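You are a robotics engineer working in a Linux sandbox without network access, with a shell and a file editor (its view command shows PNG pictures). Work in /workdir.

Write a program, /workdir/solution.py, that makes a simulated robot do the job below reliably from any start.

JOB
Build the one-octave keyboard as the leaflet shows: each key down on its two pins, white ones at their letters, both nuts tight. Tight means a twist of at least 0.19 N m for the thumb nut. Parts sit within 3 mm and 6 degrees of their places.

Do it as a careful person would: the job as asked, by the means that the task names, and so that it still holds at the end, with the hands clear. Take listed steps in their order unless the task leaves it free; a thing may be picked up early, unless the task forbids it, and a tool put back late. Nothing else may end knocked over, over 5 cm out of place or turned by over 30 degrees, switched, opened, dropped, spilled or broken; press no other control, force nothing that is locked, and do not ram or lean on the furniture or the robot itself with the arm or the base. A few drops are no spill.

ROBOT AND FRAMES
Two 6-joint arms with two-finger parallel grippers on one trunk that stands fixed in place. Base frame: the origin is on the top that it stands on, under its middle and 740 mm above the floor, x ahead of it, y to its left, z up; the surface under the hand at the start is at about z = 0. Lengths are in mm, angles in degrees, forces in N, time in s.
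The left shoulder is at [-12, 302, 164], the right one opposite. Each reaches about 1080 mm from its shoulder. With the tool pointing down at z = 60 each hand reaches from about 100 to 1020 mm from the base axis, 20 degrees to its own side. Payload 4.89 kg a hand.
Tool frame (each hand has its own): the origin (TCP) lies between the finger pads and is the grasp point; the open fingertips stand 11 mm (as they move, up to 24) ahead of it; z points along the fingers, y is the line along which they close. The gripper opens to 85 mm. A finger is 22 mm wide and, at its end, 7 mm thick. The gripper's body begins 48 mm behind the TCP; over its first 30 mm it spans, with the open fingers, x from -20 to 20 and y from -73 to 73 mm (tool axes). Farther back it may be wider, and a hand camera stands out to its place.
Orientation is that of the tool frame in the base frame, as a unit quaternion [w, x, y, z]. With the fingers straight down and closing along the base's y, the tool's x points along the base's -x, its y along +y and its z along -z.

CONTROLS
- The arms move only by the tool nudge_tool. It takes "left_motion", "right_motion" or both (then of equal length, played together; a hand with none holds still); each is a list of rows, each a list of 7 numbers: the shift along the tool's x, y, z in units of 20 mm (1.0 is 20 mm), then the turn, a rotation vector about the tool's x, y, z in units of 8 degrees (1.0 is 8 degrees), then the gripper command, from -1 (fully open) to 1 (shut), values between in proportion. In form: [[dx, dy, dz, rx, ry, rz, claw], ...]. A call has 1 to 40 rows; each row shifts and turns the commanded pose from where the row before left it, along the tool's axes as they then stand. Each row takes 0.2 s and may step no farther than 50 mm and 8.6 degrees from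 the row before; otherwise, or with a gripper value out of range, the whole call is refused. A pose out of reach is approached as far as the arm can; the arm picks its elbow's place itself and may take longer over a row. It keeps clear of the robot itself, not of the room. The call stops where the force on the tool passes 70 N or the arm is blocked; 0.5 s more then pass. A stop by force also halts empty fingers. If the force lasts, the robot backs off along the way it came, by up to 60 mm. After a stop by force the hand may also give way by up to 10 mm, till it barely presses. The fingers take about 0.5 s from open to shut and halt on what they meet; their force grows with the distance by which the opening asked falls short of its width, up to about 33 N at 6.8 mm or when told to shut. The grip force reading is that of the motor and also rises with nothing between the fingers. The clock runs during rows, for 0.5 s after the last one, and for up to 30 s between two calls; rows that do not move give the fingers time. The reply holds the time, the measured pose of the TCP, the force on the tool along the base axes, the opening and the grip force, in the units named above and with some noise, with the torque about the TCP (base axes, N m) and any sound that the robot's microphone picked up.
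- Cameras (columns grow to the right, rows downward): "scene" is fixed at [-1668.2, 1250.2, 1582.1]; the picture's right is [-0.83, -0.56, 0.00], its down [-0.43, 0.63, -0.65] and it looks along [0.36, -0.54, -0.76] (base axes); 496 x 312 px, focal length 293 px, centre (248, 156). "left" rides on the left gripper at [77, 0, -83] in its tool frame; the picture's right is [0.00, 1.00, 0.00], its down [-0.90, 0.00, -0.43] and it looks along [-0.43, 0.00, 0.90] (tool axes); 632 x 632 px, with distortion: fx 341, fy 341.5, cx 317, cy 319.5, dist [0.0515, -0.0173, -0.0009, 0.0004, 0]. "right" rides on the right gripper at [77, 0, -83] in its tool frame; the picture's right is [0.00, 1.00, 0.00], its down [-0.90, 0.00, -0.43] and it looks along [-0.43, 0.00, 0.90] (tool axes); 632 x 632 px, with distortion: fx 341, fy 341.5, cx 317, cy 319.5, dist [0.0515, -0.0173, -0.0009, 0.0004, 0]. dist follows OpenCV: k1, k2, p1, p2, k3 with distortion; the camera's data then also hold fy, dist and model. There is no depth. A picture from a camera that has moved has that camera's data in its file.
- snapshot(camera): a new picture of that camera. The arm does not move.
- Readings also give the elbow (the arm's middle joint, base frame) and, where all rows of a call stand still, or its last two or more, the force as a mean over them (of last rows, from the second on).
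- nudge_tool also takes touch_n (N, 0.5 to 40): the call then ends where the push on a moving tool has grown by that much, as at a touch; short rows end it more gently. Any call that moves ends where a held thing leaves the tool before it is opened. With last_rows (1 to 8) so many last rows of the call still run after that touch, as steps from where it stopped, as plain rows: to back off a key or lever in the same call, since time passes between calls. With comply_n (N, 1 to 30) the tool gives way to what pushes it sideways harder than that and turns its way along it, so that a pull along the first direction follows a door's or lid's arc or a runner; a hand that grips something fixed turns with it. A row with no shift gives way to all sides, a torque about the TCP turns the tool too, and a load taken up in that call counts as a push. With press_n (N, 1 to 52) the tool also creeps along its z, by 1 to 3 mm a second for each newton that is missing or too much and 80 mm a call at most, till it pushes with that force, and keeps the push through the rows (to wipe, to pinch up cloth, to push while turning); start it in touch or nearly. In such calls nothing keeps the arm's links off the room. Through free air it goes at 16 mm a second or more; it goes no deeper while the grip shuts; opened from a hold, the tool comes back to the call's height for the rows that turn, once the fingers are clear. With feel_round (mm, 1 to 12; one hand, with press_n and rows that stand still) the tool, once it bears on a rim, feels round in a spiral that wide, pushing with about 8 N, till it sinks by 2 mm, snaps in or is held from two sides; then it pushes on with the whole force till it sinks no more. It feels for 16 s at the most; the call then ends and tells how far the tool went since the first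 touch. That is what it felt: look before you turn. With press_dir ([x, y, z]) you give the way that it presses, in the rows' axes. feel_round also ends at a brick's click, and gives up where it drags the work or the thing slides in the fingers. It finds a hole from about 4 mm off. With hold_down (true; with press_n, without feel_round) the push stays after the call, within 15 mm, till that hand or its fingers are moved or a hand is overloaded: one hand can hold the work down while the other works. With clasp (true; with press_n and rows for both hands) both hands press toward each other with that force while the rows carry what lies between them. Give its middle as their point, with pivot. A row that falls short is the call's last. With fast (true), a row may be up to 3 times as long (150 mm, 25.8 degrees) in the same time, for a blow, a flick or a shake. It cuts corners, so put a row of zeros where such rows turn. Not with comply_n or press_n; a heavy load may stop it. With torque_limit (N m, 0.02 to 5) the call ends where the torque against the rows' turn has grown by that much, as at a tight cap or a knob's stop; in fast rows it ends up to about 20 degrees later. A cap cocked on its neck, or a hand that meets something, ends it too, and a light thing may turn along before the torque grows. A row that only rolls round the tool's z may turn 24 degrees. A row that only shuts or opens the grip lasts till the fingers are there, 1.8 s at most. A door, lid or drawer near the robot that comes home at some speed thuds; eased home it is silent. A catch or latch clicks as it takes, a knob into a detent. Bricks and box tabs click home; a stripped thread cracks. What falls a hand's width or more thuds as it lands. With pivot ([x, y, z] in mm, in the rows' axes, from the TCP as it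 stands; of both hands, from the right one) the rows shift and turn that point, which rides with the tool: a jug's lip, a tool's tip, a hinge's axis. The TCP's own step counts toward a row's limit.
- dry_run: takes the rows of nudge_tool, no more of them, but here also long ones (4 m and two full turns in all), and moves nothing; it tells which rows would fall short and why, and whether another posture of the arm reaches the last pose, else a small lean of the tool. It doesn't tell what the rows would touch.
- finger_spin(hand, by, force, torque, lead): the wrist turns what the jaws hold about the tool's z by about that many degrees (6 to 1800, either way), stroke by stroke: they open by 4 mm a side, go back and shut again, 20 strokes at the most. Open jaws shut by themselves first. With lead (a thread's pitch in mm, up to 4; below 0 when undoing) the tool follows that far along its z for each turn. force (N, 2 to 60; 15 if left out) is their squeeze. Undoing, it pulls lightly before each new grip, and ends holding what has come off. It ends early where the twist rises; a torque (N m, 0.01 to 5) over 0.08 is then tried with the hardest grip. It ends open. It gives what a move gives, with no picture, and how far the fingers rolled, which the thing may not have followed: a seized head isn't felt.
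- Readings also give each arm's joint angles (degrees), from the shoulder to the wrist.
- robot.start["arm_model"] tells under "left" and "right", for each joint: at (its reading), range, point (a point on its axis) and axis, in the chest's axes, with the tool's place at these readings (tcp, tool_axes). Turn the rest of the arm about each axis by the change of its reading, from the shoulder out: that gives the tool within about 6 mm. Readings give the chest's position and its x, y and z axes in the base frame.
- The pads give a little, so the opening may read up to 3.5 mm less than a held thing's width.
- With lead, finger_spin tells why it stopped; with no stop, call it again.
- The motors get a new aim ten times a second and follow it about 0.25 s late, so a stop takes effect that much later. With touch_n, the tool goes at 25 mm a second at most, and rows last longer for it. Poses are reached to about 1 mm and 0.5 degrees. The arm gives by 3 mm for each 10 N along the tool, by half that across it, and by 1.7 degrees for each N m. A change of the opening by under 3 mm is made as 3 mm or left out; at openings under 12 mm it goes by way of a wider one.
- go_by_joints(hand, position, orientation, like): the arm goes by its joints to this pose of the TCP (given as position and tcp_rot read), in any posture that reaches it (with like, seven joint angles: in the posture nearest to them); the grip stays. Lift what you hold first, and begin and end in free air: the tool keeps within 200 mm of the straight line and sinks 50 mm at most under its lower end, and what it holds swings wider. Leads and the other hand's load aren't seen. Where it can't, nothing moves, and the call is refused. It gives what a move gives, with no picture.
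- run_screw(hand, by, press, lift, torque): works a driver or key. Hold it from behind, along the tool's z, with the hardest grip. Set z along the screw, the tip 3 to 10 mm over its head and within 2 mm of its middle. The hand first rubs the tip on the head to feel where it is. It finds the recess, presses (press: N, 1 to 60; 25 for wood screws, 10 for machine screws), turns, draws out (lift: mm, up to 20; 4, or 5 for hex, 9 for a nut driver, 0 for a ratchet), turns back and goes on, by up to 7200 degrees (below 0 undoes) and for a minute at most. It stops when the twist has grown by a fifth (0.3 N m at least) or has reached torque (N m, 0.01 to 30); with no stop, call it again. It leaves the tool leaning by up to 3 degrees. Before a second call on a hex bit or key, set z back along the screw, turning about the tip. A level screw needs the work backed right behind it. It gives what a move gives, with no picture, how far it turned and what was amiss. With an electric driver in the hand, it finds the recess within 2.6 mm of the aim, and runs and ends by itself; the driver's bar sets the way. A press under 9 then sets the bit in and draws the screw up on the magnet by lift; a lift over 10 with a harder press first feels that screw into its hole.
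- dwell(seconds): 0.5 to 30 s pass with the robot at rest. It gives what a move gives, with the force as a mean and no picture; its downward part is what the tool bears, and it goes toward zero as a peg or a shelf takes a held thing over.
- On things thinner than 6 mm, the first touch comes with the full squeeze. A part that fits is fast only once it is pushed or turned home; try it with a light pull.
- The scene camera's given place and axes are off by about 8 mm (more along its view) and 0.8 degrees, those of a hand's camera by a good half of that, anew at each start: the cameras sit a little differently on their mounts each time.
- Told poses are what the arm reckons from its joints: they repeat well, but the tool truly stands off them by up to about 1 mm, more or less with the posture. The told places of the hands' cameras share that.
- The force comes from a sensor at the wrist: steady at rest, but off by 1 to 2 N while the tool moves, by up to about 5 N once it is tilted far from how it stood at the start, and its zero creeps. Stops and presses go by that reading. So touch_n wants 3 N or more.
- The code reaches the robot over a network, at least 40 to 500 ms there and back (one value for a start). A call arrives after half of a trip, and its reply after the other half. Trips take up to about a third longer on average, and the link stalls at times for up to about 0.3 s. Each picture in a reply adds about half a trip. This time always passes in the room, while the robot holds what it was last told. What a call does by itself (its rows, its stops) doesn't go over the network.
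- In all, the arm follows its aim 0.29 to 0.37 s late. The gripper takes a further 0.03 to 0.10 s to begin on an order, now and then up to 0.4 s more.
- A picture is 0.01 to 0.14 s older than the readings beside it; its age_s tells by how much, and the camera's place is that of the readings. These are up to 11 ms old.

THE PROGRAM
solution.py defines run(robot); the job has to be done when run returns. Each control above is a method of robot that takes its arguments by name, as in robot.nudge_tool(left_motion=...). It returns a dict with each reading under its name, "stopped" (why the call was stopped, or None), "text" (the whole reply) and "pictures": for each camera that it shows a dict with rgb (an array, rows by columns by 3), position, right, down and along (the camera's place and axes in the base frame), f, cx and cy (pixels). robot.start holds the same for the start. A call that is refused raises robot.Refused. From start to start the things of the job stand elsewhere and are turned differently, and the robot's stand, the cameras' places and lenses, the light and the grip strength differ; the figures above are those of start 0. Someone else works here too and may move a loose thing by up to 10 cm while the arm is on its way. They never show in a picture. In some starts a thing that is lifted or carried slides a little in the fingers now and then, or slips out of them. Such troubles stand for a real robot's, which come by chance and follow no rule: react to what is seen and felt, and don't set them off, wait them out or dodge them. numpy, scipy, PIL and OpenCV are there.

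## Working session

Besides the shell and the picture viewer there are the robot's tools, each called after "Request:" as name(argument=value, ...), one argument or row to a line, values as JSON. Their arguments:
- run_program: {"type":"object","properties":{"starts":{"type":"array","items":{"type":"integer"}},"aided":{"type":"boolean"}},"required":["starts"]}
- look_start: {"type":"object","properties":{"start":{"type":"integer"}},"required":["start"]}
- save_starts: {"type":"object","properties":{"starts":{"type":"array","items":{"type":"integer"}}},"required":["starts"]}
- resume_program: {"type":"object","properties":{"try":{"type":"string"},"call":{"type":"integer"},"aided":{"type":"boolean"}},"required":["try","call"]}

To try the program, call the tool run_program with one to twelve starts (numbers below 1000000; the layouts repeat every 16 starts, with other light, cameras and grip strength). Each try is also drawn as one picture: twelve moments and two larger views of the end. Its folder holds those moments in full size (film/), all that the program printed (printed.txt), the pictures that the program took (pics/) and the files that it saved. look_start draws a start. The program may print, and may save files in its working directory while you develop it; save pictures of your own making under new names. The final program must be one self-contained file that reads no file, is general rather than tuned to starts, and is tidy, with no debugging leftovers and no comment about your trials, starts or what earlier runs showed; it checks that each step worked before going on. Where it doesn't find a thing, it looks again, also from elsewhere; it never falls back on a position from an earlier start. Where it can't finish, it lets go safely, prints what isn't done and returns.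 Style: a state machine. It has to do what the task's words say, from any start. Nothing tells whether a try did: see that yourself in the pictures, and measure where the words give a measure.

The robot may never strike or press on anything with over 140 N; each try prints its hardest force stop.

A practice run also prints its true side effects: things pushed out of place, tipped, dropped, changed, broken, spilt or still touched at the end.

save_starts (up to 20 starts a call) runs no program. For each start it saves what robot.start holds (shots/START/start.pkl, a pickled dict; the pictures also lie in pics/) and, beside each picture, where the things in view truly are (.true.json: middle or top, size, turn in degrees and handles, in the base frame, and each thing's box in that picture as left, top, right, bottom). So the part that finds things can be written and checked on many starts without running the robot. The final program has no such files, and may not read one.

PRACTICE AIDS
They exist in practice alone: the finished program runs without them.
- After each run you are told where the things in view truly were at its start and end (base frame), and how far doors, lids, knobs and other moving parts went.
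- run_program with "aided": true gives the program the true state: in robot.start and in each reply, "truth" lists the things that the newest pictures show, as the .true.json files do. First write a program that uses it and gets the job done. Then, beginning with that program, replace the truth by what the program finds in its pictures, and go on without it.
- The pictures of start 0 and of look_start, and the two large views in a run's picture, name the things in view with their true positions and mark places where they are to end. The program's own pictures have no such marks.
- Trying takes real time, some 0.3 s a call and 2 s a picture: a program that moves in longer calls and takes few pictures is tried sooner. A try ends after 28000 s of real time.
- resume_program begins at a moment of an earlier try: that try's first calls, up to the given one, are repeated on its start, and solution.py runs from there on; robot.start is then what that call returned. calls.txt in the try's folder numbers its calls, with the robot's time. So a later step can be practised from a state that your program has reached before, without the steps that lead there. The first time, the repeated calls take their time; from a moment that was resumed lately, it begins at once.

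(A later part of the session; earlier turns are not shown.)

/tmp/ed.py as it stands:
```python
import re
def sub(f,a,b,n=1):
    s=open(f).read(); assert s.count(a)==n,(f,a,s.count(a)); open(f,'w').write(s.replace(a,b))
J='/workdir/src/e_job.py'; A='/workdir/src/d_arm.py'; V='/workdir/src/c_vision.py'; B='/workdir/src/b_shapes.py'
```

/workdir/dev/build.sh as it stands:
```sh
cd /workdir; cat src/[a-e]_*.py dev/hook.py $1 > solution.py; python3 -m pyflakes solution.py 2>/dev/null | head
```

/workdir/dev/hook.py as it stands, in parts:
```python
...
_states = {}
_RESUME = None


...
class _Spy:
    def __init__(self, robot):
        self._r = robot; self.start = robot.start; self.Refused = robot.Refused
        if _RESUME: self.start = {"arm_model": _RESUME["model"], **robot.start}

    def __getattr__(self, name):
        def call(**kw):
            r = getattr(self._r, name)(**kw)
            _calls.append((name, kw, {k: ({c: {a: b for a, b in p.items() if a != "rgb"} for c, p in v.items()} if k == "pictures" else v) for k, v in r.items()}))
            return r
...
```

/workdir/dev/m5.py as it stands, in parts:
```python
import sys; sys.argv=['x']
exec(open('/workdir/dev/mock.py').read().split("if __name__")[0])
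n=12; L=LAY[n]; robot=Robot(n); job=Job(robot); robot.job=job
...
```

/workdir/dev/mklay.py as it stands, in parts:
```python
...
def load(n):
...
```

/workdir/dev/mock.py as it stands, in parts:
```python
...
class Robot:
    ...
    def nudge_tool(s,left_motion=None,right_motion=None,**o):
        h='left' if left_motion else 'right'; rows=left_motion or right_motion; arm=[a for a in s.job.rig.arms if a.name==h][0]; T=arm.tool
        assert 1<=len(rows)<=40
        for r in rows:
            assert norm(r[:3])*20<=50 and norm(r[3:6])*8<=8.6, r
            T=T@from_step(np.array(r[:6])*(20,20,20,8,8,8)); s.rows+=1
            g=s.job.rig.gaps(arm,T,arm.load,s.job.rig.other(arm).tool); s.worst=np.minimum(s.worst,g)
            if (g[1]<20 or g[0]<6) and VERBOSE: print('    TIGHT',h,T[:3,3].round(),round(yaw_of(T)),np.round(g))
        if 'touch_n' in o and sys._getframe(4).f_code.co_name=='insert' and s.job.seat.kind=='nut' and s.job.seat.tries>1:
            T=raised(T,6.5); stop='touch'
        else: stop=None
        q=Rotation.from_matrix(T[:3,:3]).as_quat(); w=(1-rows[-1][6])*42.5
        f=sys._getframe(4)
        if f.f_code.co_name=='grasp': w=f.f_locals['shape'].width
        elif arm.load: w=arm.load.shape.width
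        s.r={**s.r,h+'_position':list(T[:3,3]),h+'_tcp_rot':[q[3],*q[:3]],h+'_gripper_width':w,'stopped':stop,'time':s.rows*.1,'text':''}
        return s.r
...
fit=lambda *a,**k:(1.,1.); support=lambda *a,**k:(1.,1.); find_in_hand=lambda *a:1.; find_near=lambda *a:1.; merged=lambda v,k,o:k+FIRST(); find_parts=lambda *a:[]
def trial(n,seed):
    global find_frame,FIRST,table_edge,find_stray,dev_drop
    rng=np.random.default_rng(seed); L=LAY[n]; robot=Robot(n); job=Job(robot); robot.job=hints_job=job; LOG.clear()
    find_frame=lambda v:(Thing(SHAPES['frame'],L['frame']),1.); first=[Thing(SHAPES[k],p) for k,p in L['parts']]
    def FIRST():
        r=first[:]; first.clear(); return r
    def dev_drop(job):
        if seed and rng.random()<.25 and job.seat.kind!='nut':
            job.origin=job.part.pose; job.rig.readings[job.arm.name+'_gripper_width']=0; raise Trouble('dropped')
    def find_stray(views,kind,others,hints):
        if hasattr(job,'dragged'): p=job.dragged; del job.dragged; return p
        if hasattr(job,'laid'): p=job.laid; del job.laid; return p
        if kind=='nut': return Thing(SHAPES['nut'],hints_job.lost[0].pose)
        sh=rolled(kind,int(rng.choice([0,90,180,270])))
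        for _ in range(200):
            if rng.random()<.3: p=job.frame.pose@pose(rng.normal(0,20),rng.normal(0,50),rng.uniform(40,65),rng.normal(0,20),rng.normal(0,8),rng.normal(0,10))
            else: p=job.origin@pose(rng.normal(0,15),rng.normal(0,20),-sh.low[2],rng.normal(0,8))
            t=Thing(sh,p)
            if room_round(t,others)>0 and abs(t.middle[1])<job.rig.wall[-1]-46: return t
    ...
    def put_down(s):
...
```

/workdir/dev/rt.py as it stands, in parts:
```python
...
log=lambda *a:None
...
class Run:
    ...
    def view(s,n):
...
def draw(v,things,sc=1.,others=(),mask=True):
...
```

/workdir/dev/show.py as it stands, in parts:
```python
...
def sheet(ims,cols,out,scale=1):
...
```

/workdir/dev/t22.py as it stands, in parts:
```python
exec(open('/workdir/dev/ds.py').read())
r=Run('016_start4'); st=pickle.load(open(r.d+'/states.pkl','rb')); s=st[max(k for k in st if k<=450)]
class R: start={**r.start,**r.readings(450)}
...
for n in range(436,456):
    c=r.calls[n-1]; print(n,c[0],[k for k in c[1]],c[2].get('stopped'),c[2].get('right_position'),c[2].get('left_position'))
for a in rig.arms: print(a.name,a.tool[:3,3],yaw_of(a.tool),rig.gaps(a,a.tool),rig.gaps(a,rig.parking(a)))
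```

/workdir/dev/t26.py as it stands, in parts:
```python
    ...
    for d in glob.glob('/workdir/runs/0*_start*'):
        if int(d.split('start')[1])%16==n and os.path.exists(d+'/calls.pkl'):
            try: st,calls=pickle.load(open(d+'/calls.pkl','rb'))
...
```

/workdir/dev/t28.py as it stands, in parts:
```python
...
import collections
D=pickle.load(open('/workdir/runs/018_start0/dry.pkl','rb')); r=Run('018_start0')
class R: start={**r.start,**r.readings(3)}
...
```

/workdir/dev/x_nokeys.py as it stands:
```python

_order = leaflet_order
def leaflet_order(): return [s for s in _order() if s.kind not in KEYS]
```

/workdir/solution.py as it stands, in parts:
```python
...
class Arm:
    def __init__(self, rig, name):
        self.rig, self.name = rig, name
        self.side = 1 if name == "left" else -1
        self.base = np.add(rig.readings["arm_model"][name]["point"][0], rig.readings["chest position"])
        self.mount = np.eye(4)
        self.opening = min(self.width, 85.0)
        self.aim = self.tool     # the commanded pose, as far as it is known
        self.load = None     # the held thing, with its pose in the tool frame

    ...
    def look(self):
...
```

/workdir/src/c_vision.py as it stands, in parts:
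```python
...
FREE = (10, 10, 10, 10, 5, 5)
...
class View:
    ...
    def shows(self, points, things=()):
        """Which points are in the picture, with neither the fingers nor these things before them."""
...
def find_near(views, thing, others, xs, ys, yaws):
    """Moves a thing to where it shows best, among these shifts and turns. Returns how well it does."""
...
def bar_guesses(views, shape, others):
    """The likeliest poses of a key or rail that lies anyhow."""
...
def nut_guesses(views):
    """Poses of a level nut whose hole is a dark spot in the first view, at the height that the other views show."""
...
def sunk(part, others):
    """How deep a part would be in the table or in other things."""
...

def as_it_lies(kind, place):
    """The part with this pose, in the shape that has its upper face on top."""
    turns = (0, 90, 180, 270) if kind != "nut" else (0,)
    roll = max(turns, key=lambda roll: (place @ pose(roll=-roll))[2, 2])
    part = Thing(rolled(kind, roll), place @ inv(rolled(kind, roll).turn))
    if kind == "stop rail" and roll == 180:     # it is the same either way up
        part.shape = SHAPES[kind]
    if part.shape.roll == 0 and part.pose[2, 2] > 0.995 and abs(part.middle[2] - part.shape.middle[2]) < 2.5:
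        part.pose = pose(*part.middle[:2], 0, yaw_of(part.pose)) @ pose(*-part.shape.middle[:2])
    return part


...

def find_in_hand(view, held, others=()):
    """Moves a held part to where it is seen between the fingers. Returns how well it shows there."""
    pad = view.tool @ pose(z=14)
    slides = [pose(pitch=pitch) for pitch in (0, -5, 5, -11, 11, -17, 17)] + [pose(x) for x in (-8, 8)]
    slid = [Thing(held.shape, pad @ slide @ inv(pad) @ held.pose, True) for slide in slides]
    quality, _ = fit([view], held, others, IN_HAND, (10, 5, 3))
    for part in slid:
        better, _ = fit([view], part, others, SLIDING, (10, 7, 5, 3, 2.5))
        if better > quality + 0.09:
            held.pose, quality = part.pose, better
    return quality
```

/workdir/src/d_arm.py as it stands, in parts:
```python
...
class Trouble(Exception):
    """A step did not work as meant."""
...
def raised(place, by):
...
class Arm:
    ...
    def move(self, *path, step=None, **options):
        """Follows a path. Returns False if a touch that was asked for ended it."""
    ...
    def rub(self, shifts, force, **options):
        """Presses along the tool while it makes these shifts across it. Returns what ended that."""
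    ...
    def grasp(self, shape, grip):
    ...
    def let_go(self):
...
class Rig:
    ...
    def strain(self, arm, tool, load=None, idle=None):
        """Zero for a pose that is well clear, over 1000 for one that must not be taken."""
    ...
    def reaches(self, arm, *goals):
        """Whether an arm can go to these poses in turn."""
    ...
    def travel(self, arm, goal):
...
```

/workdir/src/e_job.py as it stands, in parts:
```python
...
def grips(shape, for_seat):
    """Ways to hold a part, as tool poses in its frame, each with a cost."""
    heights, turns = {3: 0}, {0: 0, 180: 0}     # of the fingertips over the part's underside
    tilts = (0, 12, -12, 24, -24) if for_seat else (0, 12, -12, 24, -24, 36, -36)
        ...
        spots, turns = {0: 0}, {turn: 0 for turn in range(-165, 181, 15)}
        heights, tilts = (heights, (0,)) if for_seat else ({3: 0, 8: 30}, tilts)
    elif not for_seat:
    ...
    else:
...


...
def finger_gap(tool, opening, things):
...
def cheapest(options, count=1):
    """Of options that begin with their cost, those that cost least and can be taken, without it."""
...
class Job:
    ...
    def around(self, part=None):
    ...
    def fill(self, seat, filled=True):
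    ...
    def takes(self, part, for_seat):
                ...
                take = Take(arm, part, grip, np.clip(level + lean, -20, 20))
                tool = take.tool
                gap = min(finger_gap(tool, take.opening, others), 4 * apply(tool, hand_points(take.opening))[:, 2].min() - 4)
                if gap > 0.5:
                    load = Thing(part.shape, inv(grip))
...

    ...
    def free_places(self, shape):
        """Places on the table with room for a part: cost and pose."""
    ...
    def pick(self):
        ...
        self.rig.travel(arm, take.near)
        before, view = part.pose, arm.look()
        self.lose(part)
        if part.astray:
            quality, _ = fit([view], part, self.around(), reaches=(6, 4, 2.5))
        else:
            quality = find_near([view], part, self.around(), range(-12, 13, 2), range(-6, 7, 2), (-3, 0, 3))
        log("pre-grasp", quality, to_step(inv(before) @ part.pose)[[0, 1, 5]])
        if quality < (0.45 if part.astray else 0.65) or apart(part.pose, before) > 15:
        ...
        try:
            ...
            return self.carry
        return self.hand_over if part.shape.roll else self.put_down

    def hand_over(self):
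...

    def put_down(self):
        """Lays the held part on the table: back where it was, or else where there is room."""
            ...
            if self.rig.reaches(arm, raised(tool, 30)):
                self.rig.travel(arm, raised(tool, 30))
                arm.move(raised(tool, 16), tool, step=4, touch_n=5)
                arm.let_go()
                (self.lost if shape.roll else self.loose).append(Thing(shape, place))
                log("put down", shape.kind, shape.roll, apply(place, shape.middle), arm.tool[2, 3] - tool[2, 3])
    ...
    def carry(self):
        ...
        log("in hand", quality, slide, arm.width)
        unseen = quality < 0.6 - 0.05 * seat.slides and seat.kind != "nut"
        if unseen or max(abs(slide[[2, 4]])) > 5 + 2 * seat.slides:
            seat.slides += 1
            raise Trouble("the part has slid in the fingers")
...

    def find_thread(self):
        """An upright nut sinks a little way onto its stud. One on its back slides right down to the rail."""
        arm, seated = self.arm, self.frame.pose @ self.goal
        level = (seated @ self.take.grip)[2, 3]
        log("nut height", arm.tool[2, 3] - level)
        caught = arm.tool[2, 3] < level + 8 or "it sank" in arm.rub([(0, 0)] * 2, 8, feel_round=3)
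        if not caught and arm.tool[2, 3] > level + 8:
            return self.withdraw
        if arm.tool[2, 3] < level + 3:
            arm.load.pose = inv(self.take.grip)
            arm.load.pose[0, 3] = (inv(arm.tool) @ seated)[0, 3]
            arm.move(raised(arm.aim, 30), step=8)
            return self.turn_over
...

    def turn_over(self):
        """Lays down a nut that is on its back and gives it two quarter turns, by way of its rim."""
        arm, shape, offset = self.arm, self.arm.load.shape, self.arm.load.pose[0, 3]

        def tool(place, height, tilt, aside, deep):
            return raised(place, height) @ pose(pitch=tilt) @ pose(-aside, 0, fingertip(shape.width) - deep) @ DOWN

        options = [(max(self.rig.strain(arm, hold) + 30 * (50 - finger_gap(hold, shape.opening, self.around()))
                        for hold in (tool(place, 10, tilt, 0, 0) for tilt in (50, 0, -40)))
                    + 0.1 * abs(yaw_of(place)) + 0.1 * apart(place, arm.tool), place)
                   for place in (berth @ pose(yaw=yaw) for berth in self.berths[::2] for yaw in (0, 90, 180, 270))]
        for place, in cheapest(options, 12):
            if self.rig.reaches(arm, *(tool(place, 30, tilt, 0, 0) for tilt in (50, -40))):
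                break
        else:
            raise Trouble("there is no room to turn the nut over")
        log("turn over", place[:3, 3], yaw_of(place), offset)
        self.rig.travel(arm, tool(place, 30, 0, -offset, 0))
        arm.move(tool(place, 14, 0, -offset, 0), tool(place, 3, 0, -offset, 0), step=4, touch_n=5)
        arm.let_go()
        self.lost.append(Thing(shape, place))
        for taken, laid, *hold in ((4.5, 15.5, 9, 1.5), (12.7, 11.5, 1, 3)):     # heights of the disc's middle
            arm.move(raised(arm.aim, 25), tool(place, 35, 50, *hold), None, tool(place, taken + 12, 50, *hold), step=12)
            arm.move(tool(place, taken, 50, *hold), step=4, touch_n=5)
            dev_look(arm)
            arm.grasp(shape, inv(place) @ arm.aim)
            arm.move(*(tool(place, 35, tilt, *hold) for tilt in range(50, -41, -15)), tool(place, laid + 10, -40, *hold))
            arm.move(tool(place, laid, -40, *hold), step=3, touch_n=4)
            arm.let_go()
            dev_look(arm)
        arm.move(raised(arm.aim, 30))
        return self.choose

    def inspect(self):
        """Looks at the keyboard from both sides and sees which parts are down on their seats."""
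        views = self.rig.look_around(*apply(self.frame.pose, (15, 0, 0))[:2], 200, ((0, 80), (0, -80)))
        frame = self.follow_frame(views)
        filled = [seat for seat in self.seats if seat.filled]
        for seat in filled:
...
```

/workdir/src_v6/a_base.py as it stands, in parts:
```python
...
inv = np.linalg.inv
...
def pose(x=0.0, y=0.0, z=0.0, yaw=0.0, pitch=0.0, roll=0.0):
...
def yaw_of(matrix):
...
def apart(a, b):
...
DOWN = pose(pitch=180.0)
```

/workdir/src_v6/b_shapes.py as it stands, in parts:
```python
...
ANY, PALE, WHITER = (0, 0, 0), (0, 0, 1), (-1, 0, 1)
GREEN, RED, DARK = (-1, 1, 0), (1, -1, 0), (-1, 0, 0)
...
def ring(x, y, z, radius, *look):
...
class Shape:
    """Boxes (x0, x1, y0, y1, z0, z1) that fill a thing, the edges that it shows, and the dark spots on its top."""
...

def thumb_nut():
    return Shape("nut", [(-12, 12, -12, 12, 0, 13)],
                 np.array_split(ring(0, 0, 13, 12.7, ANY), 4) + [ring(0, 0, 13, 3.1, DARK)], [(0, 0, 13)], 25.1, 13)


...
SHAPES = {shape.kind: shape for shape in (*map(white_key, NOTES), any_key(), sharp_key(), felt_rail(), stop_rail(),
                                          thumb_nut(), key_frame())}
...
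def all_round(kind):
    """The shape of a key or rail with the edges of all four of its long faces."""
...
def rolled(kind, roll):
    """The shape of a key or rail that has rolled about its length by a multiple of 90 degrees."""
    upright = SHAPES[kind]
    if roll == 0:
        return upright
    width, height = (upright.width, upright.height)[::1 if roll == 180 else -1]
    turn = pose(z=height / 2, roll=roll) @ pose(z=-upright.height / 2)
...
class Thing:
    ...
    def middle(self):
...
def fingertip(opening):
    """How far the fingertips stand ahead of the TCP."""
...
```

```bash
cd /workdir; sed -n 225,234p runs/019_start219/calls.txt | cut -c1-160; cat > dev/mkres.py <<'E'
"""mkres.py RUN CALL [extra.py]: builds solution.py so that it goes on from the state saved at that call."""
import sys,pickle,os
run,n=sys.argv[1],int(sys.argv[2]); d='/workdir/runs/'+run
S=pickle.load(open(d+'/states.pkl','rb')); print(sorted(S)); s=S[n]
start,calls=pickle.load(open(d+'/calls.pkl','rb'))
r=next(c[2] for c in calls[:n][::-1] if 'left_position' in c[2])
s['readings']={k:v for k,v in r.items() if k not in('pictures','truth','text')}
extra=''.join(open(f).read() for f in sys.argv[3:])
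open('/tmp/x_res.py','w').write(extra+'\n_RESUME = '+repr(s).replace('np.float64','float').replace('np.int64','int')+'\n')
os.system('sh /workdir/dev/build.sh /tmp/x_res.py')
E
sed -i 's/if _RESUME: self.start = {"arm_model": _RESUME\["model"\], \*\*robot.start}/if _RESUME: self.start = {"arm_model": _RESUME["model"], **_RESUME["readings"], **robot.start}/' dev/hook.py; grep -n "_RESUME" dev/hook.py | cut -c1-140
cat > dev/x_look.py <<'E'

def dev_look(arm): arm.look()
E
python3 dev/mkres.py 019_start219 231 dev/x_nokeys.py dev/x_look.py; tail -c 600 solution.py
```

```text
225 494.2 s snapshot
226 495.0 s dry_run
227 495.3 s dry_run
228 502.2 s nudge_tool
229 505.1 s nudge_tool
230 506.4 s nudge_tool
231 507.7 s nudge_tool
232 508.5 s dry_run
233 508.7 s dry_run
234 509.0 s dry_run
16:_RESUME = None
45:    s = _RESUME
57:        if _RESUME: self.start = {"arm_model": _RESUME["model"], **_RESUME["readings"], **robot.start}
[48, 68, 93, 102, 114, 138, 165, 185, 197, 212, 231, 260, 300, 325, 350, 373, 398, 423, 448, 473, 498, 522, 547, 572, 597, 622, 647, 672, 697, 722, 747, 772, 797, 822, 846, 871, 896]
t_joint angles': [-4.8, -9.4, 0.0, 143.5, 125.5, 92.8, 162.3], 'left_elbow': [-7.9, 407.0, 583.0], 'right_position': [414.7, -425.6, 501.4], 'right_tcp_rot': [-0.001, -0.001, 1.0, -0.002], 'right_force': [-0.4, -0.3, -0.5], 'right_ft_torque': [0.02, -0.03, 0.01], 'right_gripper_width': 38.0, 'right_gripper_force': 0.1, 'right_joint angles': [-22.9, -16.8, 0.0, 80.7, 63.9, 90.2, -23.0], 'right_elbow': [-51.0, -365.9, 570.8], "left joints allow a turn about the tool's z of": [330.0, -10.0], 'chest position': [0.1, -0.0, 163.9], 'chest axes': [[1.0, 0.0, 0.0], [0.0, 1.0, 0.0], [0.0, 0.0, 1.0]]}}
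```

Request:
resume_program(
  try="019_start219",
  call=231,
  aided=true,
)

```text
start 219: the program ran to its end; ended at 1591 s after 316 calls; force stops 0; side effects: none; picture: runs/020_start219/film.png
truly, at the start (base frame, mm): key frame middle [334.0, -79.0, 39.0], turned -91.0 degrees; note c key middle [325.0, -297.0, 9.0], turned -90.0 degrees; sharp key middle [364.0, 70.0, 15.0], turned -89.0 degrees; note d key middle [302.0, -487.0, 9.0], turned -92.0 degrees; sharp key middle [368.0, 122.0, 15.0], turned -87.0 degrees; note e key middle [333.0, -392.0, 9.0], turned -89.0 degrees; note f key middle [336.0, -248.0, 9.0], turned -95.0 degrees; sharp key middle [342.0, 170.0, 15.0], turned -90.0 degrees; note g key middle [347.0, -567.0, 9.0], turned -98.0 degrees; sharp key middle [287.0, 202.0, 15.0], turned -91.0 degrees; note a key middle [321.0, -338.0, 9.0], turned -90.0 degrees; sharp key middle [392.0, 262.0, 15.0], turned -88.0 degrees; note b key middle [308.0, -435.0, 9.0], turned -91.0 degrees; stop rail middle [338.0, 324.0, 7.0], turned 167.0 degrees; keyboard leaflet middle [613.0, -97.0, 133.0], turned -89.0 degrees
truly, at the end (base frame, mm): key frame middle [334.0, -79.0, 39.0], turned -90.0 degrees; note c key middle [325.0, -297.0, 9.0], turned -90.0 degrees; sharp key middle [364.0, 70.0, 15.0], turned -89.0 degrees; note d key middle [302.0, -487.0, 9.0], turned -92.0 degrees; sharp key middle [368.0, 122.0, 15.0], turned -87.0 degrees; note e key middle [333.0, -392.0, 9.0], turned -89.0 degrees; note f key middle [336.0, -248.0, 9.0], turned -95.0 degrees; sharp key middle [342.0, 170.0, 15.0], turned -90.0 degrees; note g key middle [347.0, -567.0, 9.0], turned -98.0 degrees; note a key middle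 [321.0, -338.0, 9.0], turned -90.0 degrees; sharp key middle [392.0, 262.0, 15.0], turned -88.0 degrees; note b key middle [308.0, -435.0, 9.0], turned -91.0 degrees; felt rail middle [453.0, -80.0, 23.0], turned -90.0 degrees; stop rail middle [379.0, -80.0, 60.0], turned 90.0 degrees; thumb nut middle [379.0, 21.0, 73.0], turned 99.0 degrees; thumb nut middle [378.0, -179.0, 74.0], turned -109.0 degrees
Not done: the right nut
```

```bash
cd /workdir; cut -c1-220 runs/020_start219/log.txt
```

```text
0 /workdir/runs/020_start219
0 ===== the right nut 507.7
2 plan left nut [337.21 322.58   6.5 ] [   0.      0.     27.07   -0.     -0.   -165.  ] False 0.0
5 pre-grasp 0.62 [ 1.74 -0.69 -0.12]
5 TROUBLE the part is not where it was seen
5 ===== the right nut 516.1
17 seek nut 335.67 323.64
17 found (0, array([334.91, 323.06,   2.95]), array([-0.34, -0.11,  0.  ]))
17 ===== the right nut 525.6
19 plan left nut [334.91 323.06   2.95] [   0.      0.     32.07   -0.     -0.   -150.  ] True 0.34
22 pre-grasp 0.67 [ 0.22  0.41 -1.88]
24 width 25.8
26 lifted 0.52 [ 0.03 -0.2   0.   -0.    0.   -0.  ]
31 put down nut 0 [334.05 319.01   6.5 ] -0.47
32 ===== the right nut 551.8
34 plan left nut [334.05 319.01   6.5 ] [ 0.    0.   27.07  0.   -0.    0.  ] False 0.0
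37 pre-grasp 0.7 [-0.44 -0.4   0.12]
39 width 25.5
41 lifted 0.37 [0. 0. 0. 0. 0. 0.]
44 in hand 0.62 [ 0.09 -0.09  0.    0.    0.    0.  ] 25.5
44 frame 0.97 0.25 [ 0.04  1.49  0.36 -0.21]
45   miss [-0.3  -0.07 -0.23  0.11 -0.   -0.2 ]
46 stopped: stopped in row 5 (left hand): the force on the tool changed by as much as was asked; the commanded pose now lies on the row's line, as far along as the tool got
46 nut height 9.03
47 rub stopped in row 2 (left hand): it sank and bears again, or is held from two sides; the commanded pose is now the measured one [ 377.1 -176.2   92.9] 3.9]
chest axes: [[1.0, 0.0001, 0.0], [-0.0001, 1.0, 0.0], [0.0, 0.0, 1.0]]
stopped in row 2 (left hand): it sank and bears again, or is held from two sides; the commanded pose is now the measured one
48 TROUBLE there is no room to turn the nut over
53 put down nut 0 [333.61 318.6    6.5 ] 0.43
54 ===== the right nut 600.1
56 plan left nut [333.61 318.6    6.5 ] [ 0.    0.   27.07  0.   -0.    0.  ] False 0.0
59 pre-grasp 0.65 [ -1.61  -0.37 -11.5 ]
61 width 25.5
63 lifted 0.65 [  2.15  -0.08   2.69  -0.   -12.19  -0.  ]
66 in hand 0.75 [-1.34 -0.06  2.51 -0.    5.06 -0.  ] 25.5
66 TROUBLE the part has slid in the fingers
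70 stopped: stopped in row 8 (left hand): the force on the tool changed by as much as was asked; the commanded pose now lies on the row's line, as far along as the tool got
71 put down nut 0 [332.   318.23   6.5 ] 2.22
72 ===== the right nut 631.1
74 plan left nut [332.   318.23   6.5 ] [ 0.    0.   27.07  0.   -0.   15.  ] False 0.0
77 pre-grasp 0.68 [ 1.47 -0.78 -2.29]
79 width 25.5
81 lifted 0.44 [ 0. -0.  0. -0.  0.  0.]
84 in hand 0.61 [  4.37   1.13   2.44   4.4  -16.55  -0.01] 25.5
84 TROUBLE the part has slid in the fingers
88 stopped: stopped in row 9 (left hand): the force on the tool changed by as much as was asked; the commanded pose now lies on the row's line, as far along as the tool got
89 put down nut 0 [333.29 317.18   6.5 ] 4.84
90 ===== the right nut 662.3
92 plan left nut [333.29 317.18   6.5 ] [ 0.    0.   27.07  0.   -0.   15.  ] False 0.0
95 pre-grasp 0.73 [-1.32 -0.98  3.07]
97 width 25.5
99 lifted 0.44 [ 0. -0.  0. -0.  0.  0.]
102 in hand 0.66 [  2.27   0.8    0.58   4.4  -16.8   -0.01] 25.5
102 TROUBLE the part has slid in the fingers
106 stopped: stopped in row 8 (left hand): the force on the tool changed by as much as was asked; the commanded pose now lies on the row's line, as far along as the tool got
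107 put down nut 0 [331.77 316.54   6.5 ] 3.31
108 ===== the right nut 694.2
110 plan left nut [331.77 316.54   6.5 ] [ 0.    0.   27.07  0.   -0.   15.  ] False -0.0
113 pre-grasp 0.71 [-0.25 -1.02 -0.  ]
115 width 25.1
117 lifted 0.57 [  2.59   0.46   1.73   4.4  -17.07  -0.03]
120 in hand 0.66 [  2.48   0.47   1.7    4.4  -17.07  -0.03] 25.1
120 TROUBLE the part has slid in the fingers
124 stopped: stopped in row 9 (left hand): the force on the tool changed by as much as was asked; the commanded pose now lies on the row's line, as far along as the tool got
125 put down nut 0 [331.34 315.58   6.5 ] 6.46
126 ===== the right nut 725.3
128 plan left nut [331.34 315.58   6.5 ] [ 0.    0.   27.07  0.   -0.   15.  ] False -0.0
131 pre-grasp 0.7 [-1.17  0.03 -0.  ]
133 width 25.1
135 lifted 0.59 [  1.95   0.35   1.49   4.4  -17.4   -0.04]
138 in hand 0.61 [  2.27   0.04   1.57   4.4  -17.4   -0.04] 25.1
138 TROUBLE the part has slid in the fingers
142 stopped: stopped in row 8 (left hand): the force on the tool changed by as much as was asked; the commanded pose now lies on the row's line, as far along as the tool got
143 put down nut 0 [330.2  315.82   6.5 ] 3.66
144 ===== the right nut 756.6
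146 plan left nut [330.2  315.82   6.5 ] [ 0.    0.   27.07  0.   -0.   15.  ] False -0.0
149 pre-grasp 0.76 [-1.87 -0.83 -2.96]
151 width 25.1
153 lifted 0.61 [  2.74   0.14   2.13   4.4  -17.18  -0.03]
156 in hand 0.66 [  1.58   0.15   1.78   4.4  -17.18  -0.03] 25.1
156 TROUBLE the part has slid in the fingers
160 stopped: stopped in row 8 (left hand): the force on the tool changed by as much as was asked; the commanded pose now lies on the row's line, as far along as the tool got
161 put down nut 0 [328.22 315.35   6.5 ] 6.64
162 ===== the right nut 787.6
164 plan left nut [328.22 315.35   6.5 ] [ 0.    0.   27.07  0.   -0.   15.  ] False -0.0
167 pre-grasp 0.72 [-0.81 -0.8   0.  ]
169 width 25.1
171 lifted 0.57 [  2.32   0.14   1.25   4.4  -17.08  -0.03]
174 in hand 0.61 [  2.48   0.57   1.33   4.4  -17.08  -0.03] 25.1
174 TROUBLE the part has slid in the fingers
178 stopped: stopped in row 9 (left hand): the force on the tool changed by as much as was asked; the commanded pose now lies on the row's line, as far along as the tool got
179 put down nut 0 [327.24 314.76   6.5 ] 3.6
180 ===== the right nut 819.3
182 plan left nut [327.24 314.76   6.5 ] [ 0.    0.   27.07  0.   -0.   15.  ] False -0.0
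185 pre-grasp 0.65 [-1.63 -0.82 -0.03]
187 width 25.1
189 lifted 0.57 [  2.44   0.43   1.62   4.4  -17.12  -0.03]
192 in hand 0.71 [  2.68   0.52   1.71   4.4  -17.12  -0.03] 25.1
192 frame 0.93 0.26 [-0.08  0.61  0.34  0.01]
193   miss [-1.21 -0.06 -0.39 -0.19 -0.18 -0.08]
194   miss [-0.19 -0.07  0.03 -0.07  0.27 -0.06]
195 stopped: stopped in row 4 (left hand): the force on the tool changed by as much as was asked; the commanded pose now lies on the row's line, as far along as the tool got
195 nut height 10.43
196 rub stopped in row 2 (left hand): it sank and bears again, or is held from two sides; the commanded pose is now the measured one [ 383.4 -177.4   93.5] 0.0, 163.9]
chest axes: [[1.0, 0.0, 0.0], [0.0, 1.0, 0.0], [0.0, 0.0, 1.0]]
stopped in row 2 (left hand): it sank and bears again, or is held from two sides; the commanded pose is now the measured one
197 TROUBLE there is no room to turn the nut over
201 stopped: stopped in row 9 (left hand): the force on the tool changed by as much as was asked; the commanded pose now lies on the row's line, as far along as the tool got
202 put down nut 0 [325.46 314.35   6.5 ] 1.13
203 ===== the right nut 865.2
205 plan left nut [325.46 314.35   6.5 ] [ 0.    0.   27.07  0.   -0.   15.  ] False -0.0
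208 pre-grasp 0.75 [-0.97 -0.55 -0.  ]
210 width 25.1
212 lifted 0.61 [  2.2    0.4    1.82   4.4  -17.3   -0.03]
215 in hand 0.59 [  1.98   0.15   1.74   4.4  -17.3   -0.03] 25.1
215 frame 0.97 0.27 [-0.03 -0.21  0.32  0.05]
216   miss [-0.61 -0.14  0.23  0.09 -0.24 -0.09]
217   miss [ 0.08 -0.24 -0.28  0.09 -0.24 -0.09]
218 stopped: stopped in row 3 (left hand): the force on the tool changed by as much as was asked; the commanded pose now lies on the row's line, as far along as the tool got
218 nut height 10.83
219 rub stopped in row 2 (left hand): it sank and bears again, or is held from two sides; the commanded pose is now the measured one [ 385.4 -177.4   96.1] 0.0, 163.9]
chest axes: [[1.0, 0.0, 0.0], [0.0, 1.0, 0.0], [0.0, 0.0, 1.0]]
stopped in row 2 (left hand): it sank and bears again, or is held from two sides; the commanded pose is now the measured one
220 {'stopped': 'the grip shut on nothing', 'time': 924.6, 'fingers rolled': 261.0, 'strokes': 3} [ 386.1 -176.9  103.5] 0.0
229 frame 0.92 0.52 [-0.59  0.21 -0.28 -0.37]
229 check the right nut 0.68 1.0 [-0.13 -0.45 -3.04 -0.04 -0.36 -0.  ] [-3.04]
229 ===== the right nut 931.9
243 {'stopped': None, 'time': 1013.4, 'fingers rolled': 940.0, 'strokes': 6} [ 375.1 -178.3   93.6] 38.8
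245 {'stopped': None, 'time': 1076.9, 'fingers rolled': 900.0, 'strokes': 6} [ 375.1 -177.9   95.5] 38.8
247 {'stopped': None, 'time': 1116.3, 'fingers rolled': 450.0, 'strokes': 4} [ 376.  -178.2   94.7] 38.8
249 {'stopped': None, 'time': 1148.2, 'fingers rolled': 450.0, 'strokes': 4} [ 375.8 -177.9   95.9] 38.8
251 {'stopped': None, 'time': 1188.3, 'fingers rolled': 450.0, 'strokes': 4} [ 375.5 -178.1   96. ] 38.8
261 frame 0.88 0.52 [-0.03 -1.81 -0.28  0.3 ]
261 check the stop rail 0.98 0.7 [ 0.22 -0.48  0.5  -0.16  0.91 -0.43] [ 1.69 -0.68]
261 ===== the right nut 1197.3
273 {'stopped': None, 'time': 1273.3, 'fingers rolled': 940.0, 'strokes': 6} [ 375.4 -178.5   93.5] 38.4
275 {'stopped': None, 'time': 1343.0, 'fingers rolled': 900.0, 'strokes': 6} [ 378.2 -179.6  100.1] 38.4
277 {'stopped': None, 'time': 1381.8, 'fingers rolled': 450.0, 'strokes': 4} [ 377.1 -179.1  100.2] 22.0
279 {'stopped': None, 'time': 1412.2, 'fingers rolled': 450.0, 'strokes': 4} [ 376.5 -179.6  101.1] 22.0
281 {'stopped': None, 'time': 1451.7, 'fingers rolled': 450.0, 'strokes': 4} [ 376.1 -179.8  100.4] 22.0
291 frame 0.89 0.51 [ 0.81 -1.    0.04  0.36]
291 ===== the right nut 1460.5
303 {'stopped': None, 'time': 1536.7, 'fingers rolled': 940.0, 'strokes': 6} [ 376.2 -179.4   93.1] 38.4
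305 {'stopped': 'the grip shut on nothing', 'time': 1579.3, 'fingers rolled': 360.0, 'strokes': 3} [ 376.3 -179.1  100.4] 13.3
314 frame 0.89 0.52 [ 0.25 -0.66 -0.38  0.16]
316 cpu 24.31
```

```bash
cd /workdir; cat > /tmp/e3.py <<'E'
exec(open('/tmp/ed.py').read())
sub(B,'''def thumb_nut():
    return Shape("nut", [(-12, 12, -12, 12, 0, 13)],
                 np.array_split(ring(0, 0, 13, 12.7, ANY), 4) + [ring(0, 0, 13, 3.1, DARK)], [(0, 0, 13)], 25.1, 13)
''','''def thumb_nut(roll=0):
    """A disc on a collar, or on its back with the collar up."""
    top = 8 if roll else 13
    shape = Shape("nut", [(-12, 12, -12, 12, 0, top), (-4.5, 4.5, -4.5, 4.5, 0, 13)],
                  [ring(0, 0, top, 12.7, ANY), ring(0, 0, 13, 3.1, DARK)], [(0, 0, 13)], 25.1, top)
    shape.roll = roll
    return shape
''')
sub(B,'''    """The shape of a key or rail that has rolled about its length by a multiple of 90 degrees."""
    upright = SHAPES[kind]
    if roll == 0:
        return upright
''','''    """The shape of a part that has rolled about its length by a multiple of 90 degrees."""
    upright = SHAPES[kind]
    if roll == 0:
        return upright
    if kind == "nut":
        return thumb_nut(roll)
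''')
E
python3 /tmp/e3.py; cat > /tmp/q.py <<'E'
exec(open('/workdir/dev/rt.py').read().split("if __name__")[0])
for name in ['020_start219']+sorted(os.path.basename(f) for f in glob.glob('/workdir/runs/019*'))+['017_start108','016_start11','016_start8']:
  r=Run(name)
  if name.startswith('020'): r.mount=Run('019_start219').mount
  L=r.log.split('\n'); out=[]
  for i,l in enumerate(L):
    m=re.match(r'(\d+) plan \w+ nut \[(.*?)\]',l)
    if m and 'pre-grasp' in L[i+1]:
        n=int(L[i+1].split()[0]); c=np.array(m[2].split(),float)
        try: v=r.view(n)
        except Exception as e: print(e); continue
        q=[]
        for roll in (0,180):
            t=Thing(rolled('nut',roll),pose(c[0],c[1],max(0,c[2]-6.5)))
            q.append(round(find_near([v],t,[],range(-12,13,2),range(-6,7,2),(0,)),2))
        out.append(tuple(map(float,q)))
  print(name,out)
E
python3 /tmp/q.py; ls runs/020_start219/pics | head -5
```

```text
020_start219 [(0.79, 0.98), (0.73, 0.98), (0.72, 1.0), (0.63, 0.95), (0.71, 0.98), (0.71, 0.9), (0.7, 0.98), (0.63, 0.92), (0.71, 0.92), (0.7, 0.95), (0.65, 0.92), (0.72, 0.91)]
019_start213 [(0.94, 0.48), (0.95, 0.44), (0.94, 0.44), (1.0, 0.42), (0.98, 0.52), (1.0, 0.44), (1.0, 0.52)]
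019_start214 [(1.0, 0.44), (1.0, 0.63)]
019_start215 [(0.84, 0.46), (0.98, 0.44), (0.9, 0.43)]
019_start219 [(0.95, 0.48), (1.0, 0.44), (0.66, 0.98), (0.73, 0.98), (0.78, 0.97)]
019_start220 [(1.0, 0.59), (0.97, 0.47), (0.92, 0.5)]
019_start223 [(0.97, 0.48), (1.0, 0.54)]
017_start108 [(1.0, 0.54)]
016_start11 [(0.44, 0.44), (1.0, 0.44), (0.54, 0.6)]
016_start8 [(0.98, 0.6), (0.93, 0.54)]
273_left.json
273_left.png
279_left.json
279_left.png
282_left.json
```

```bash
cd /workdir; cat > /tmp/e4.py <<'E'
exec(open('/tmp/ed.py').read())
s=open(V).read()
a=s.index('def as_it_lies'); b=s.index('def find_in_hand')
s=s[:a]+'''def as_it_lies(part):
    """The part in the shape that has its upper face on top."""
    kind = part.kind
    if kind != "nut":
        roll = max((0, 90, 180, 270), key=lambda roll: (part.pose @ pose(roll=-roll))[2, 2])
        part = Thing(rolled(kind, roll), part.pose @ inv(rolled(kind, roll).turn))
    if kind == "stop rail" and part.shape.roll == 180:     # it is the same either way up
        part.shape = SHAPES[kind]
    if (part.shape.roll == 0 or kind == "nut") and part.pose[2, 2] > 0.995 and abs(part.middle[2] - part.shape.middle[2]) < 2.5:
        part.pose = pose(*part.middle[:2], 0, yaw_of(part.pose)) @ pose(*-part.shape.middle[:2])
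    return part


def find_stray(views, kind, others, hints):
    """A part that lies anyhow among the known things, or None."""
    if kind == "nut":
        shapes, places, best_score = (rolled(kind, 0), rolled(kind, 180)), nut_guesses(views), 0.75
    else:
        shapes, places, best_score = (all_round(kind),), bar_guesses(views, all_round(kind), others), 0.55
    best = None
    for part in itertools.starmap(Thing, itertools.product(shapes, [*hints, *places])):
        quality, share = fit(views, part, others, FREE)
        score = quality - 0.05 * max(0, sunk(part, others) - (6 if kind == "nut" else 2.5)) - 0.3 * (1 - share)
        if score > best_score:
            best, best_score = part, score
    return best and as_it_lies(best)


def find_closely(view, part, others):
    """Moves a part to where a close view shows it, and a nut the right way up. Returns how well it shows."""
    if part.astray and part.kind != "nut":
        return fit([view], part, others, reaches=(6, 4, 2.5))[0]
    found = [Thing(shape, part.pose) for shape in ((rolled("nut", 0), rolled("nut", 180)) if part.kind == "nut" else [part.shape])]
    qualities = [find_near([view], thing, others, range(-12, 13, 2), range(-6, 7, 2), (-3, 0, 3)) for thing in found]
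    best = found[np.argmax(qualities)]
    part.shape, part.pose = best.shape, best.pose
    return max(qualities)


'''+s[b:]
open(V,'w').write(s)
sub(V,"    for part in slid:\n","    for part in slid if held.kind != \"nut\" else ():\n")
sub(J,"""        if part.astray:
            quality, _ = fit([view], part, self.around(), reaches=(6, 4, 2.5))
        else:
            quality = find_near([view], part, self.around(), range(-12, 13, 2), range(-6, 7, 2), (-3, 0, 3))
""","""        quality = find_closely(view, part, self.around())
""")
sub(J,"before, view = part.pose, arm.look()","shape, before, view = part.shape, part.pose, arm.look()")
sub(J,"""        tool = take.tool
        try:
""","""        if part.shape is not shape:
            self.loose.append(self.lost.pop())
            return self.choose
        tool = take.tool
        try:
""")
sub(J,"        return self.hand_over if part.shape.roll else self.put_down\n","""        if shape.roll:
            return self.turn_over if part.kind == "nut" else self.hand_over
        return self.put_down
""")
sub(J,"({3: 0, 8: 30}, tilts)","({3: 0, shape.height - 5: 30}, tilts)")
sub(J,"""        unseen = quality < 0.6 - 0.05 * seat.slides and seat.kind != "nut"
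        if unseen or max(abs(slide[[2, 4]])) > 5 + 2 * seat.slides:
""","""        if seat.kind != "nut" and (quality < 0.6 - 0.05 * seat.slides or max(abs(slide[[2, 4]])) > 5 + 2 * seat.slides):
""")
s=open(J).read()
a=s.index('    def find_thread'); b=s.index('    def inspect(self)')
s=s[:a]+'''    def find_thread(self):
        """Feels for the stud's end if the nut has not sunk onto it."""
        arm = self.arm
        started = (self.frame.pose @ self.goal @ self.take.grip)[2, 3] + 8
        log("nut height", arm.tool[2, 3] - started + 8)
        if arm.tool[2, 3] > started and "it sank" not in arm.rub([(0, 0)] * 2, 8, feel_round=4) and arm.tool[2, 3] > started:
            return self.withdraw
        self.fill(self.seat)
        arm.load = None
        return self.spin

'''+s[b:]
a=s.index('    def put_down(self)')
s=s[:a]+'''    def turn_over(self):
        """Lays down a nut that is on its back and gives it two quarter turns, by way of its rim."""
        arm, shape, grip = self.arm, self.arm.load.shape, inv(self.arm.load.pose)

        def tool(place, height, tilt, aside=0, deep=0):
            return raised(place, height) @ pose(pitch=tilt) @ pose(-aside, 0, fingertip(shape.width) - deep) @ DOWN

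        options = [(max(self.rig.strain(arm, hold) + 20 * (50 - finger_gap(hold, shape.opening, self.around()))
                        for hold in (tool(place, 10, tilt) for tilt in (50, 0, -40)))
                    + 0.1 * abs(yaw_of(place)) + 0.1 * apart(place, arm.tool), place)
                   for place in (berth @ pose(yaw=yaw) for berth in self.berths[::2] for yaw in (0, 90, 180, 270))]
        for place, in cheapest(options, 12):
            down = place @ pose(yaw=-yaw_of(grip)) @ grip
            if self.rig.reaches(arm, raised(down, 30), tool(place, 35, 50), tool(place, 35, -40)):
                break
        else:
            raise Trouble("there is no room to turn the nut over")
        log("turn over", place[:3, 3], yaw_of(place))
        self.lay(down)
        self.lost.append(Thing(SHAPES["nut"], place))
        for taken, laid, *hold in ((4.5, 15.5, 9, 1.5), (12.7, 11.5, 1, 3)):     # heights of the disc's middle
            arm.move(raised(arm.aim, 25), tool(place, 35, 50, *hold), None, tool(place, taken + 12, 50, *hold), step=12)
            arm.move(tool(place, taken, 50, *hold), step=4, touch_n=5)
            dev_look(arm)
            arm.grasp(shape, inv(place) @ arm.aim)
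            arm.move(*(tool(place, 35, tilt, *hold) for tilt in range(50, -41, -15)), tool(place, laid + 10, -40, *hold))
            arm.move(tool(place, laid, -40, *hold), step=3, touch_n=4)
            arm.let_go()
            dev_look(arm)
        arm.move(raised(arm.aim, 30))
        return self.choose

    def lay(self, tool):
        self.rig.travel(self.arm, raised(tool, 30))
        self.arm.move(raised(tool, 16), tool, step=4, touch_n=5)
        self.arm.let_go()

'''+s[a:]
open(J,'w').write(s)
sub(J,"""                self.rig.travel(arm, raised(tool, 30))
                arm.move(raised(tool, 16), tool, step=4, touch_n=5)
                arm.let_go()
""","""                self.lay(tool)
""")
M='/workdir/dev/mock.py'
sub(M," and s.job.seat.tries>1:",":")
sub(M,"first=[Thing(SHAPES[k],p) for k,p in L['parts']]","first=[Thing(SHAPES[k],p) for k,p in L['parts']]\n    def find_closely(v,part,o):\n        if part.kind=='nut' and job.seat.tries==1 and os.environ.get('FLIP'): part.shape=rolled('nut',180)\n        return 1.")
sub(M,"global find_frame,","global find_closely,find_frame,")
sub(M,"Thing(SHAPES['nut'],hints_job.lost[0].pose)","Thing(hints_job.lost[0].shape,hints_job.lost[0].pose)")
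E
python3 /tmp/e4.py;  sh dev/build.sh; FLIP=1 NOKEYS=1 timeout 200 python3 dev/mock.py "[11]" [0] v | tail -32 | cut -c1-200
```

```text
===== the left nut 35.5
plan left nut [113.   -5.    6.5] [  0.     0.    27.07  -0.    -0.   -45.  ] False 0.0
===== the left nut 36.8
plan right nut [113.   -5.    6.5] [  0.     0.    27.07   0.    -0.   180.  ] True 0.0
lifted 1.0 [-0.  0.  0.  0.  0.  0.]
turn over [368. 122.   0.] 3.0
===== the left nut 55.6
seek nut 368.0 122.0
found (0, array([368. , 122. ,   6.5]), array([0., 0., 3.]))
===== the left nut 57.9
plan left nut [368.  122.    6.5] [ 0.    0.   27.07  0.   -0.    0.  ] False 0.0
lifted 1.0 [-0.  0. -0.  0. -0.  0.]
stopped: touch
nut height 6.5
{'stopped': 'the twist at the wrist rose to the torque asked for', 'time': 63.800000000000004} [380.89  20.2   99.57] 25.1
===== the right nut 65.0
plan right nut [69.  61.   6.5] [   0.      0.     27.07   -0.     -0.   -135.  ] False 0.0
===== the right nut 70.5
plan right nut [69.  61.   6.5] [   0.      0.     27.07   -0.     -0.   -135.  ] True 0.0
lifted 1.0 [ 0.  0. -0.  0.  0.  0.]
turn over [368. 122.   0.] 3.0
===== the right nut 85.2
seek nut 368.0 122.0
found (0, array([368. , 122. ,   6.5]), array([0., 0., 3.]))
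===== the right nut 87.5
plan right nut [368.  122.    6.5] [ 0.    0.   27.07  0.   -0.    0.  ] False 0.0
lifted 1.0 [0. 0. 0. 0. 0. 0.]
stopped: touch
nut height 6.5
{'stopped': 'the twist at the wrist rose to the torque asked for', 'time': 92.0} [ 377.4  -179.77   99.57] 25.1
The keyboard is built.
 start 11 0 rows 946 gaps [10. 29. 17.] cpu 17 drops 0 meet 0 drag 0 dry 88 0 1615 put [] lean [] []
```

```bash
cd /workdir; cat > /tmp/e5.py <<'E'
exec(open('/tmp/ed.py').read())
sub(J,"""        options = [(max(self.rig.strain(arm, hold) + 20 * (50 - finger_gap(hold, shape.opening, self.around()))
                        for hold in (tool(place, 10, tilt) for tilt in (50, 0, -40)))
                    + 0.1 * abs(yaw_of(place)) + 0.1 * apart(place, arm.tool), place)
                   for place in (berth @ pose(yaw=yaw) for berth in self.berths[::2] for yaw in (0, 90, 180, 270))]
""","""        options = ((cost + max(self.rig.strain(arm, hold) + 22 * (50 - finger_gap(hold, shape.opening, self.around()))
                               for hold in (tool(place, 10, tilt) for tilt in (50, 0, -40))), place)
                   for cost, place in self.free_places(shape))
""")
E
python3 /tmp/e5.py;  sh dev/build.sh; FLIP=1 NOKEYS=1 timeout 200 python3 dev/mock.py "[11]" [0] v | grep -E "turn over|TROUBLE|start|TIGHT" | cut -c1-200;  FLIP=1 timeout 500 python3 dev/mock.py "[14,7]" [0] v | grep -E "turn over|TROUBLE|start" | cut -c1-200
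```

```text
TROUBLE there is no room to turn the nut over
TROUBLE there is no room to turn the nut over
TROUBLE there is no room to turn the nut over
TROUBLE there is no room to turn the nut over
TROUBLE there is no room to turn the nut over
TROUBLE there is no room to turn the nut over
TROUBLE there is no room to turn the nut over
TROUBLE there is no room to turn the nut over
TROUBLE there is no room to turn the nut over
TROUBLE there is no room to turn the nut over
TROUBLE there is no room to turn the nut over
TROUBLE there is no room to turn the nut over
TROUBLE there is no room to turn the nut over
TROUBLE there is no room to turn the nut over
TROUBLE there is no room to turn the nut over
 start 11 0 rows 1834 gaps [21. 33. 32.] cpu 29 drops 0 meet 0 drag 0 dry 201 0 1615 put ['nut', 'nut', 'nut', 'nut', 'nut', 'nut', 'nut', 'nut', 'nut', 'nut', 'nut', 'nut', 'nut', 'nut', 'nut'] lean 
turn over [336. 179.   0.] -0.0
turn over [336. 167.   0.] -0.0
 start 14 0 rows 1834 gaps [  4.  11. -21.] cpu 27 drops 0 meet 0 drag 0 dry 190 4 1246 put [] lean [] []
turn over [348.  -6.   0.] -0.0
turn over [348.  -6.   0.] -0.0
 start 7 0 rows 1839 gaps [ -4.  28. -54.] cpu 46 drops 0 meet 0 drag 0 dry 208 0 1590 put ['stop'] lean [] []
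```

```bash
cd /workdir; cat > /tmp/q.py <<'E'
exec(open('/workdir/dev/rt.py').read().split("if __name__")[0])
r=Run('019_start219'); seen={}
for c in r.calls[:231]:
    for t in c[2].get('truth') or []:
        if not any(k in t['name'] for k in ('key','nut','rail')): seen[t['name'],round(t['centre'][1],-1)]=t
for t in seen.values(): print(t)
sheet([draw(r.view(n),[],mask=False) for n in r.snaps if 40<n<49][-2:],2,'/workdir/v/s1.png',0.8)
E
python3 /tmp/q.py
```

```text
{'name': 'blue plug', 'centre': [229.0, 417.0, 7.0], 'size': [14.0, 14.0, 73.0], 'yaw': 81.0, 'tilt': 90, 'foot_top_z': [0.0, 14.0]}
{'name': 'blue patch lead', 'centre': [343.0, 438.0, 3.0], 'corners': [[404.0, 421.0, 2.0], [407.0, 450.0, 2.0], [263.0, 459.0, 7.0], [263.0, 418.0, 7.0]], 'top_z': 7.0}
{'name': 'orange patch lead', 'centre': [343.0, 520.0, 3.0], 'corners': [[263.0, 499.0, 7.0], [412.0, 510.0, 2.0], [412.0, 536.0, 2.0], [263.0, 541.0, 7.0]], 'top_z': 7.0}
```

View /workdir/v/s1.png

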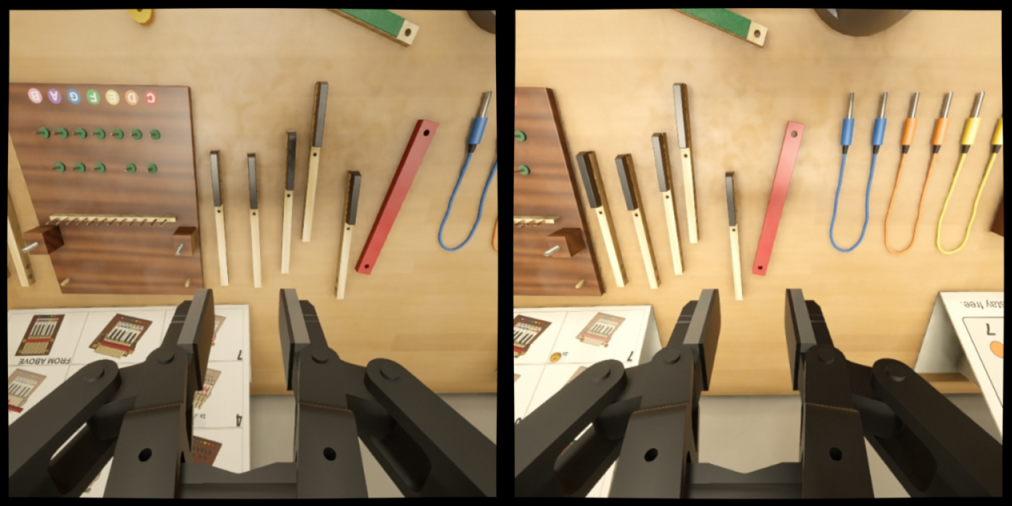

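```bash
cd /workdir; cat > dev/x_look.py <<'E'

def dev_look(arm): arm.look()
_resumed = resumed
def resumed(job):
    s = _resumed(job); job.berths += [pose(x, 335) for x in (400, 420, 440)]; return s
PATIENCE = 720
E
sed 's/^    if os.environ.get(.NOKEYS.): job.seats=/    _sv=job.survey\n    def sv():\n        r=_sv(); job.berths+=[pose(x,335) for x in (400,420,440)]; return r\n    job.survey=sv\n&/' dev/mock.py > /tmp/mock2.py; FLIP=1 NOKEYS=1 timeout 200 python3 /tmp/mock2.py "[11]" [0] v | grep -E "turn over|TROUBLE|start|TIGHT" | cut -c1-200 | uniq -c;  python3 dev/mkres.py 019_start219 231 dev/x_nokeys.py dev/x_look.py >/dev/null
```

```text
     15 TROUBLE there is no room to turn the nut over
      1  start 11 0 rows 1834 gaps [21. 33. 32.] cpu 30 drops 0 meet 0 drag 0 dry 201 0 1615 put ['nut', 'nut', 'nut', 'nut', 'nut', 'nut', 'nut', 'nut', 'nut', 'nut', 'nut', 'nut', 'nut', 'nut', 'nut'] lean 
```

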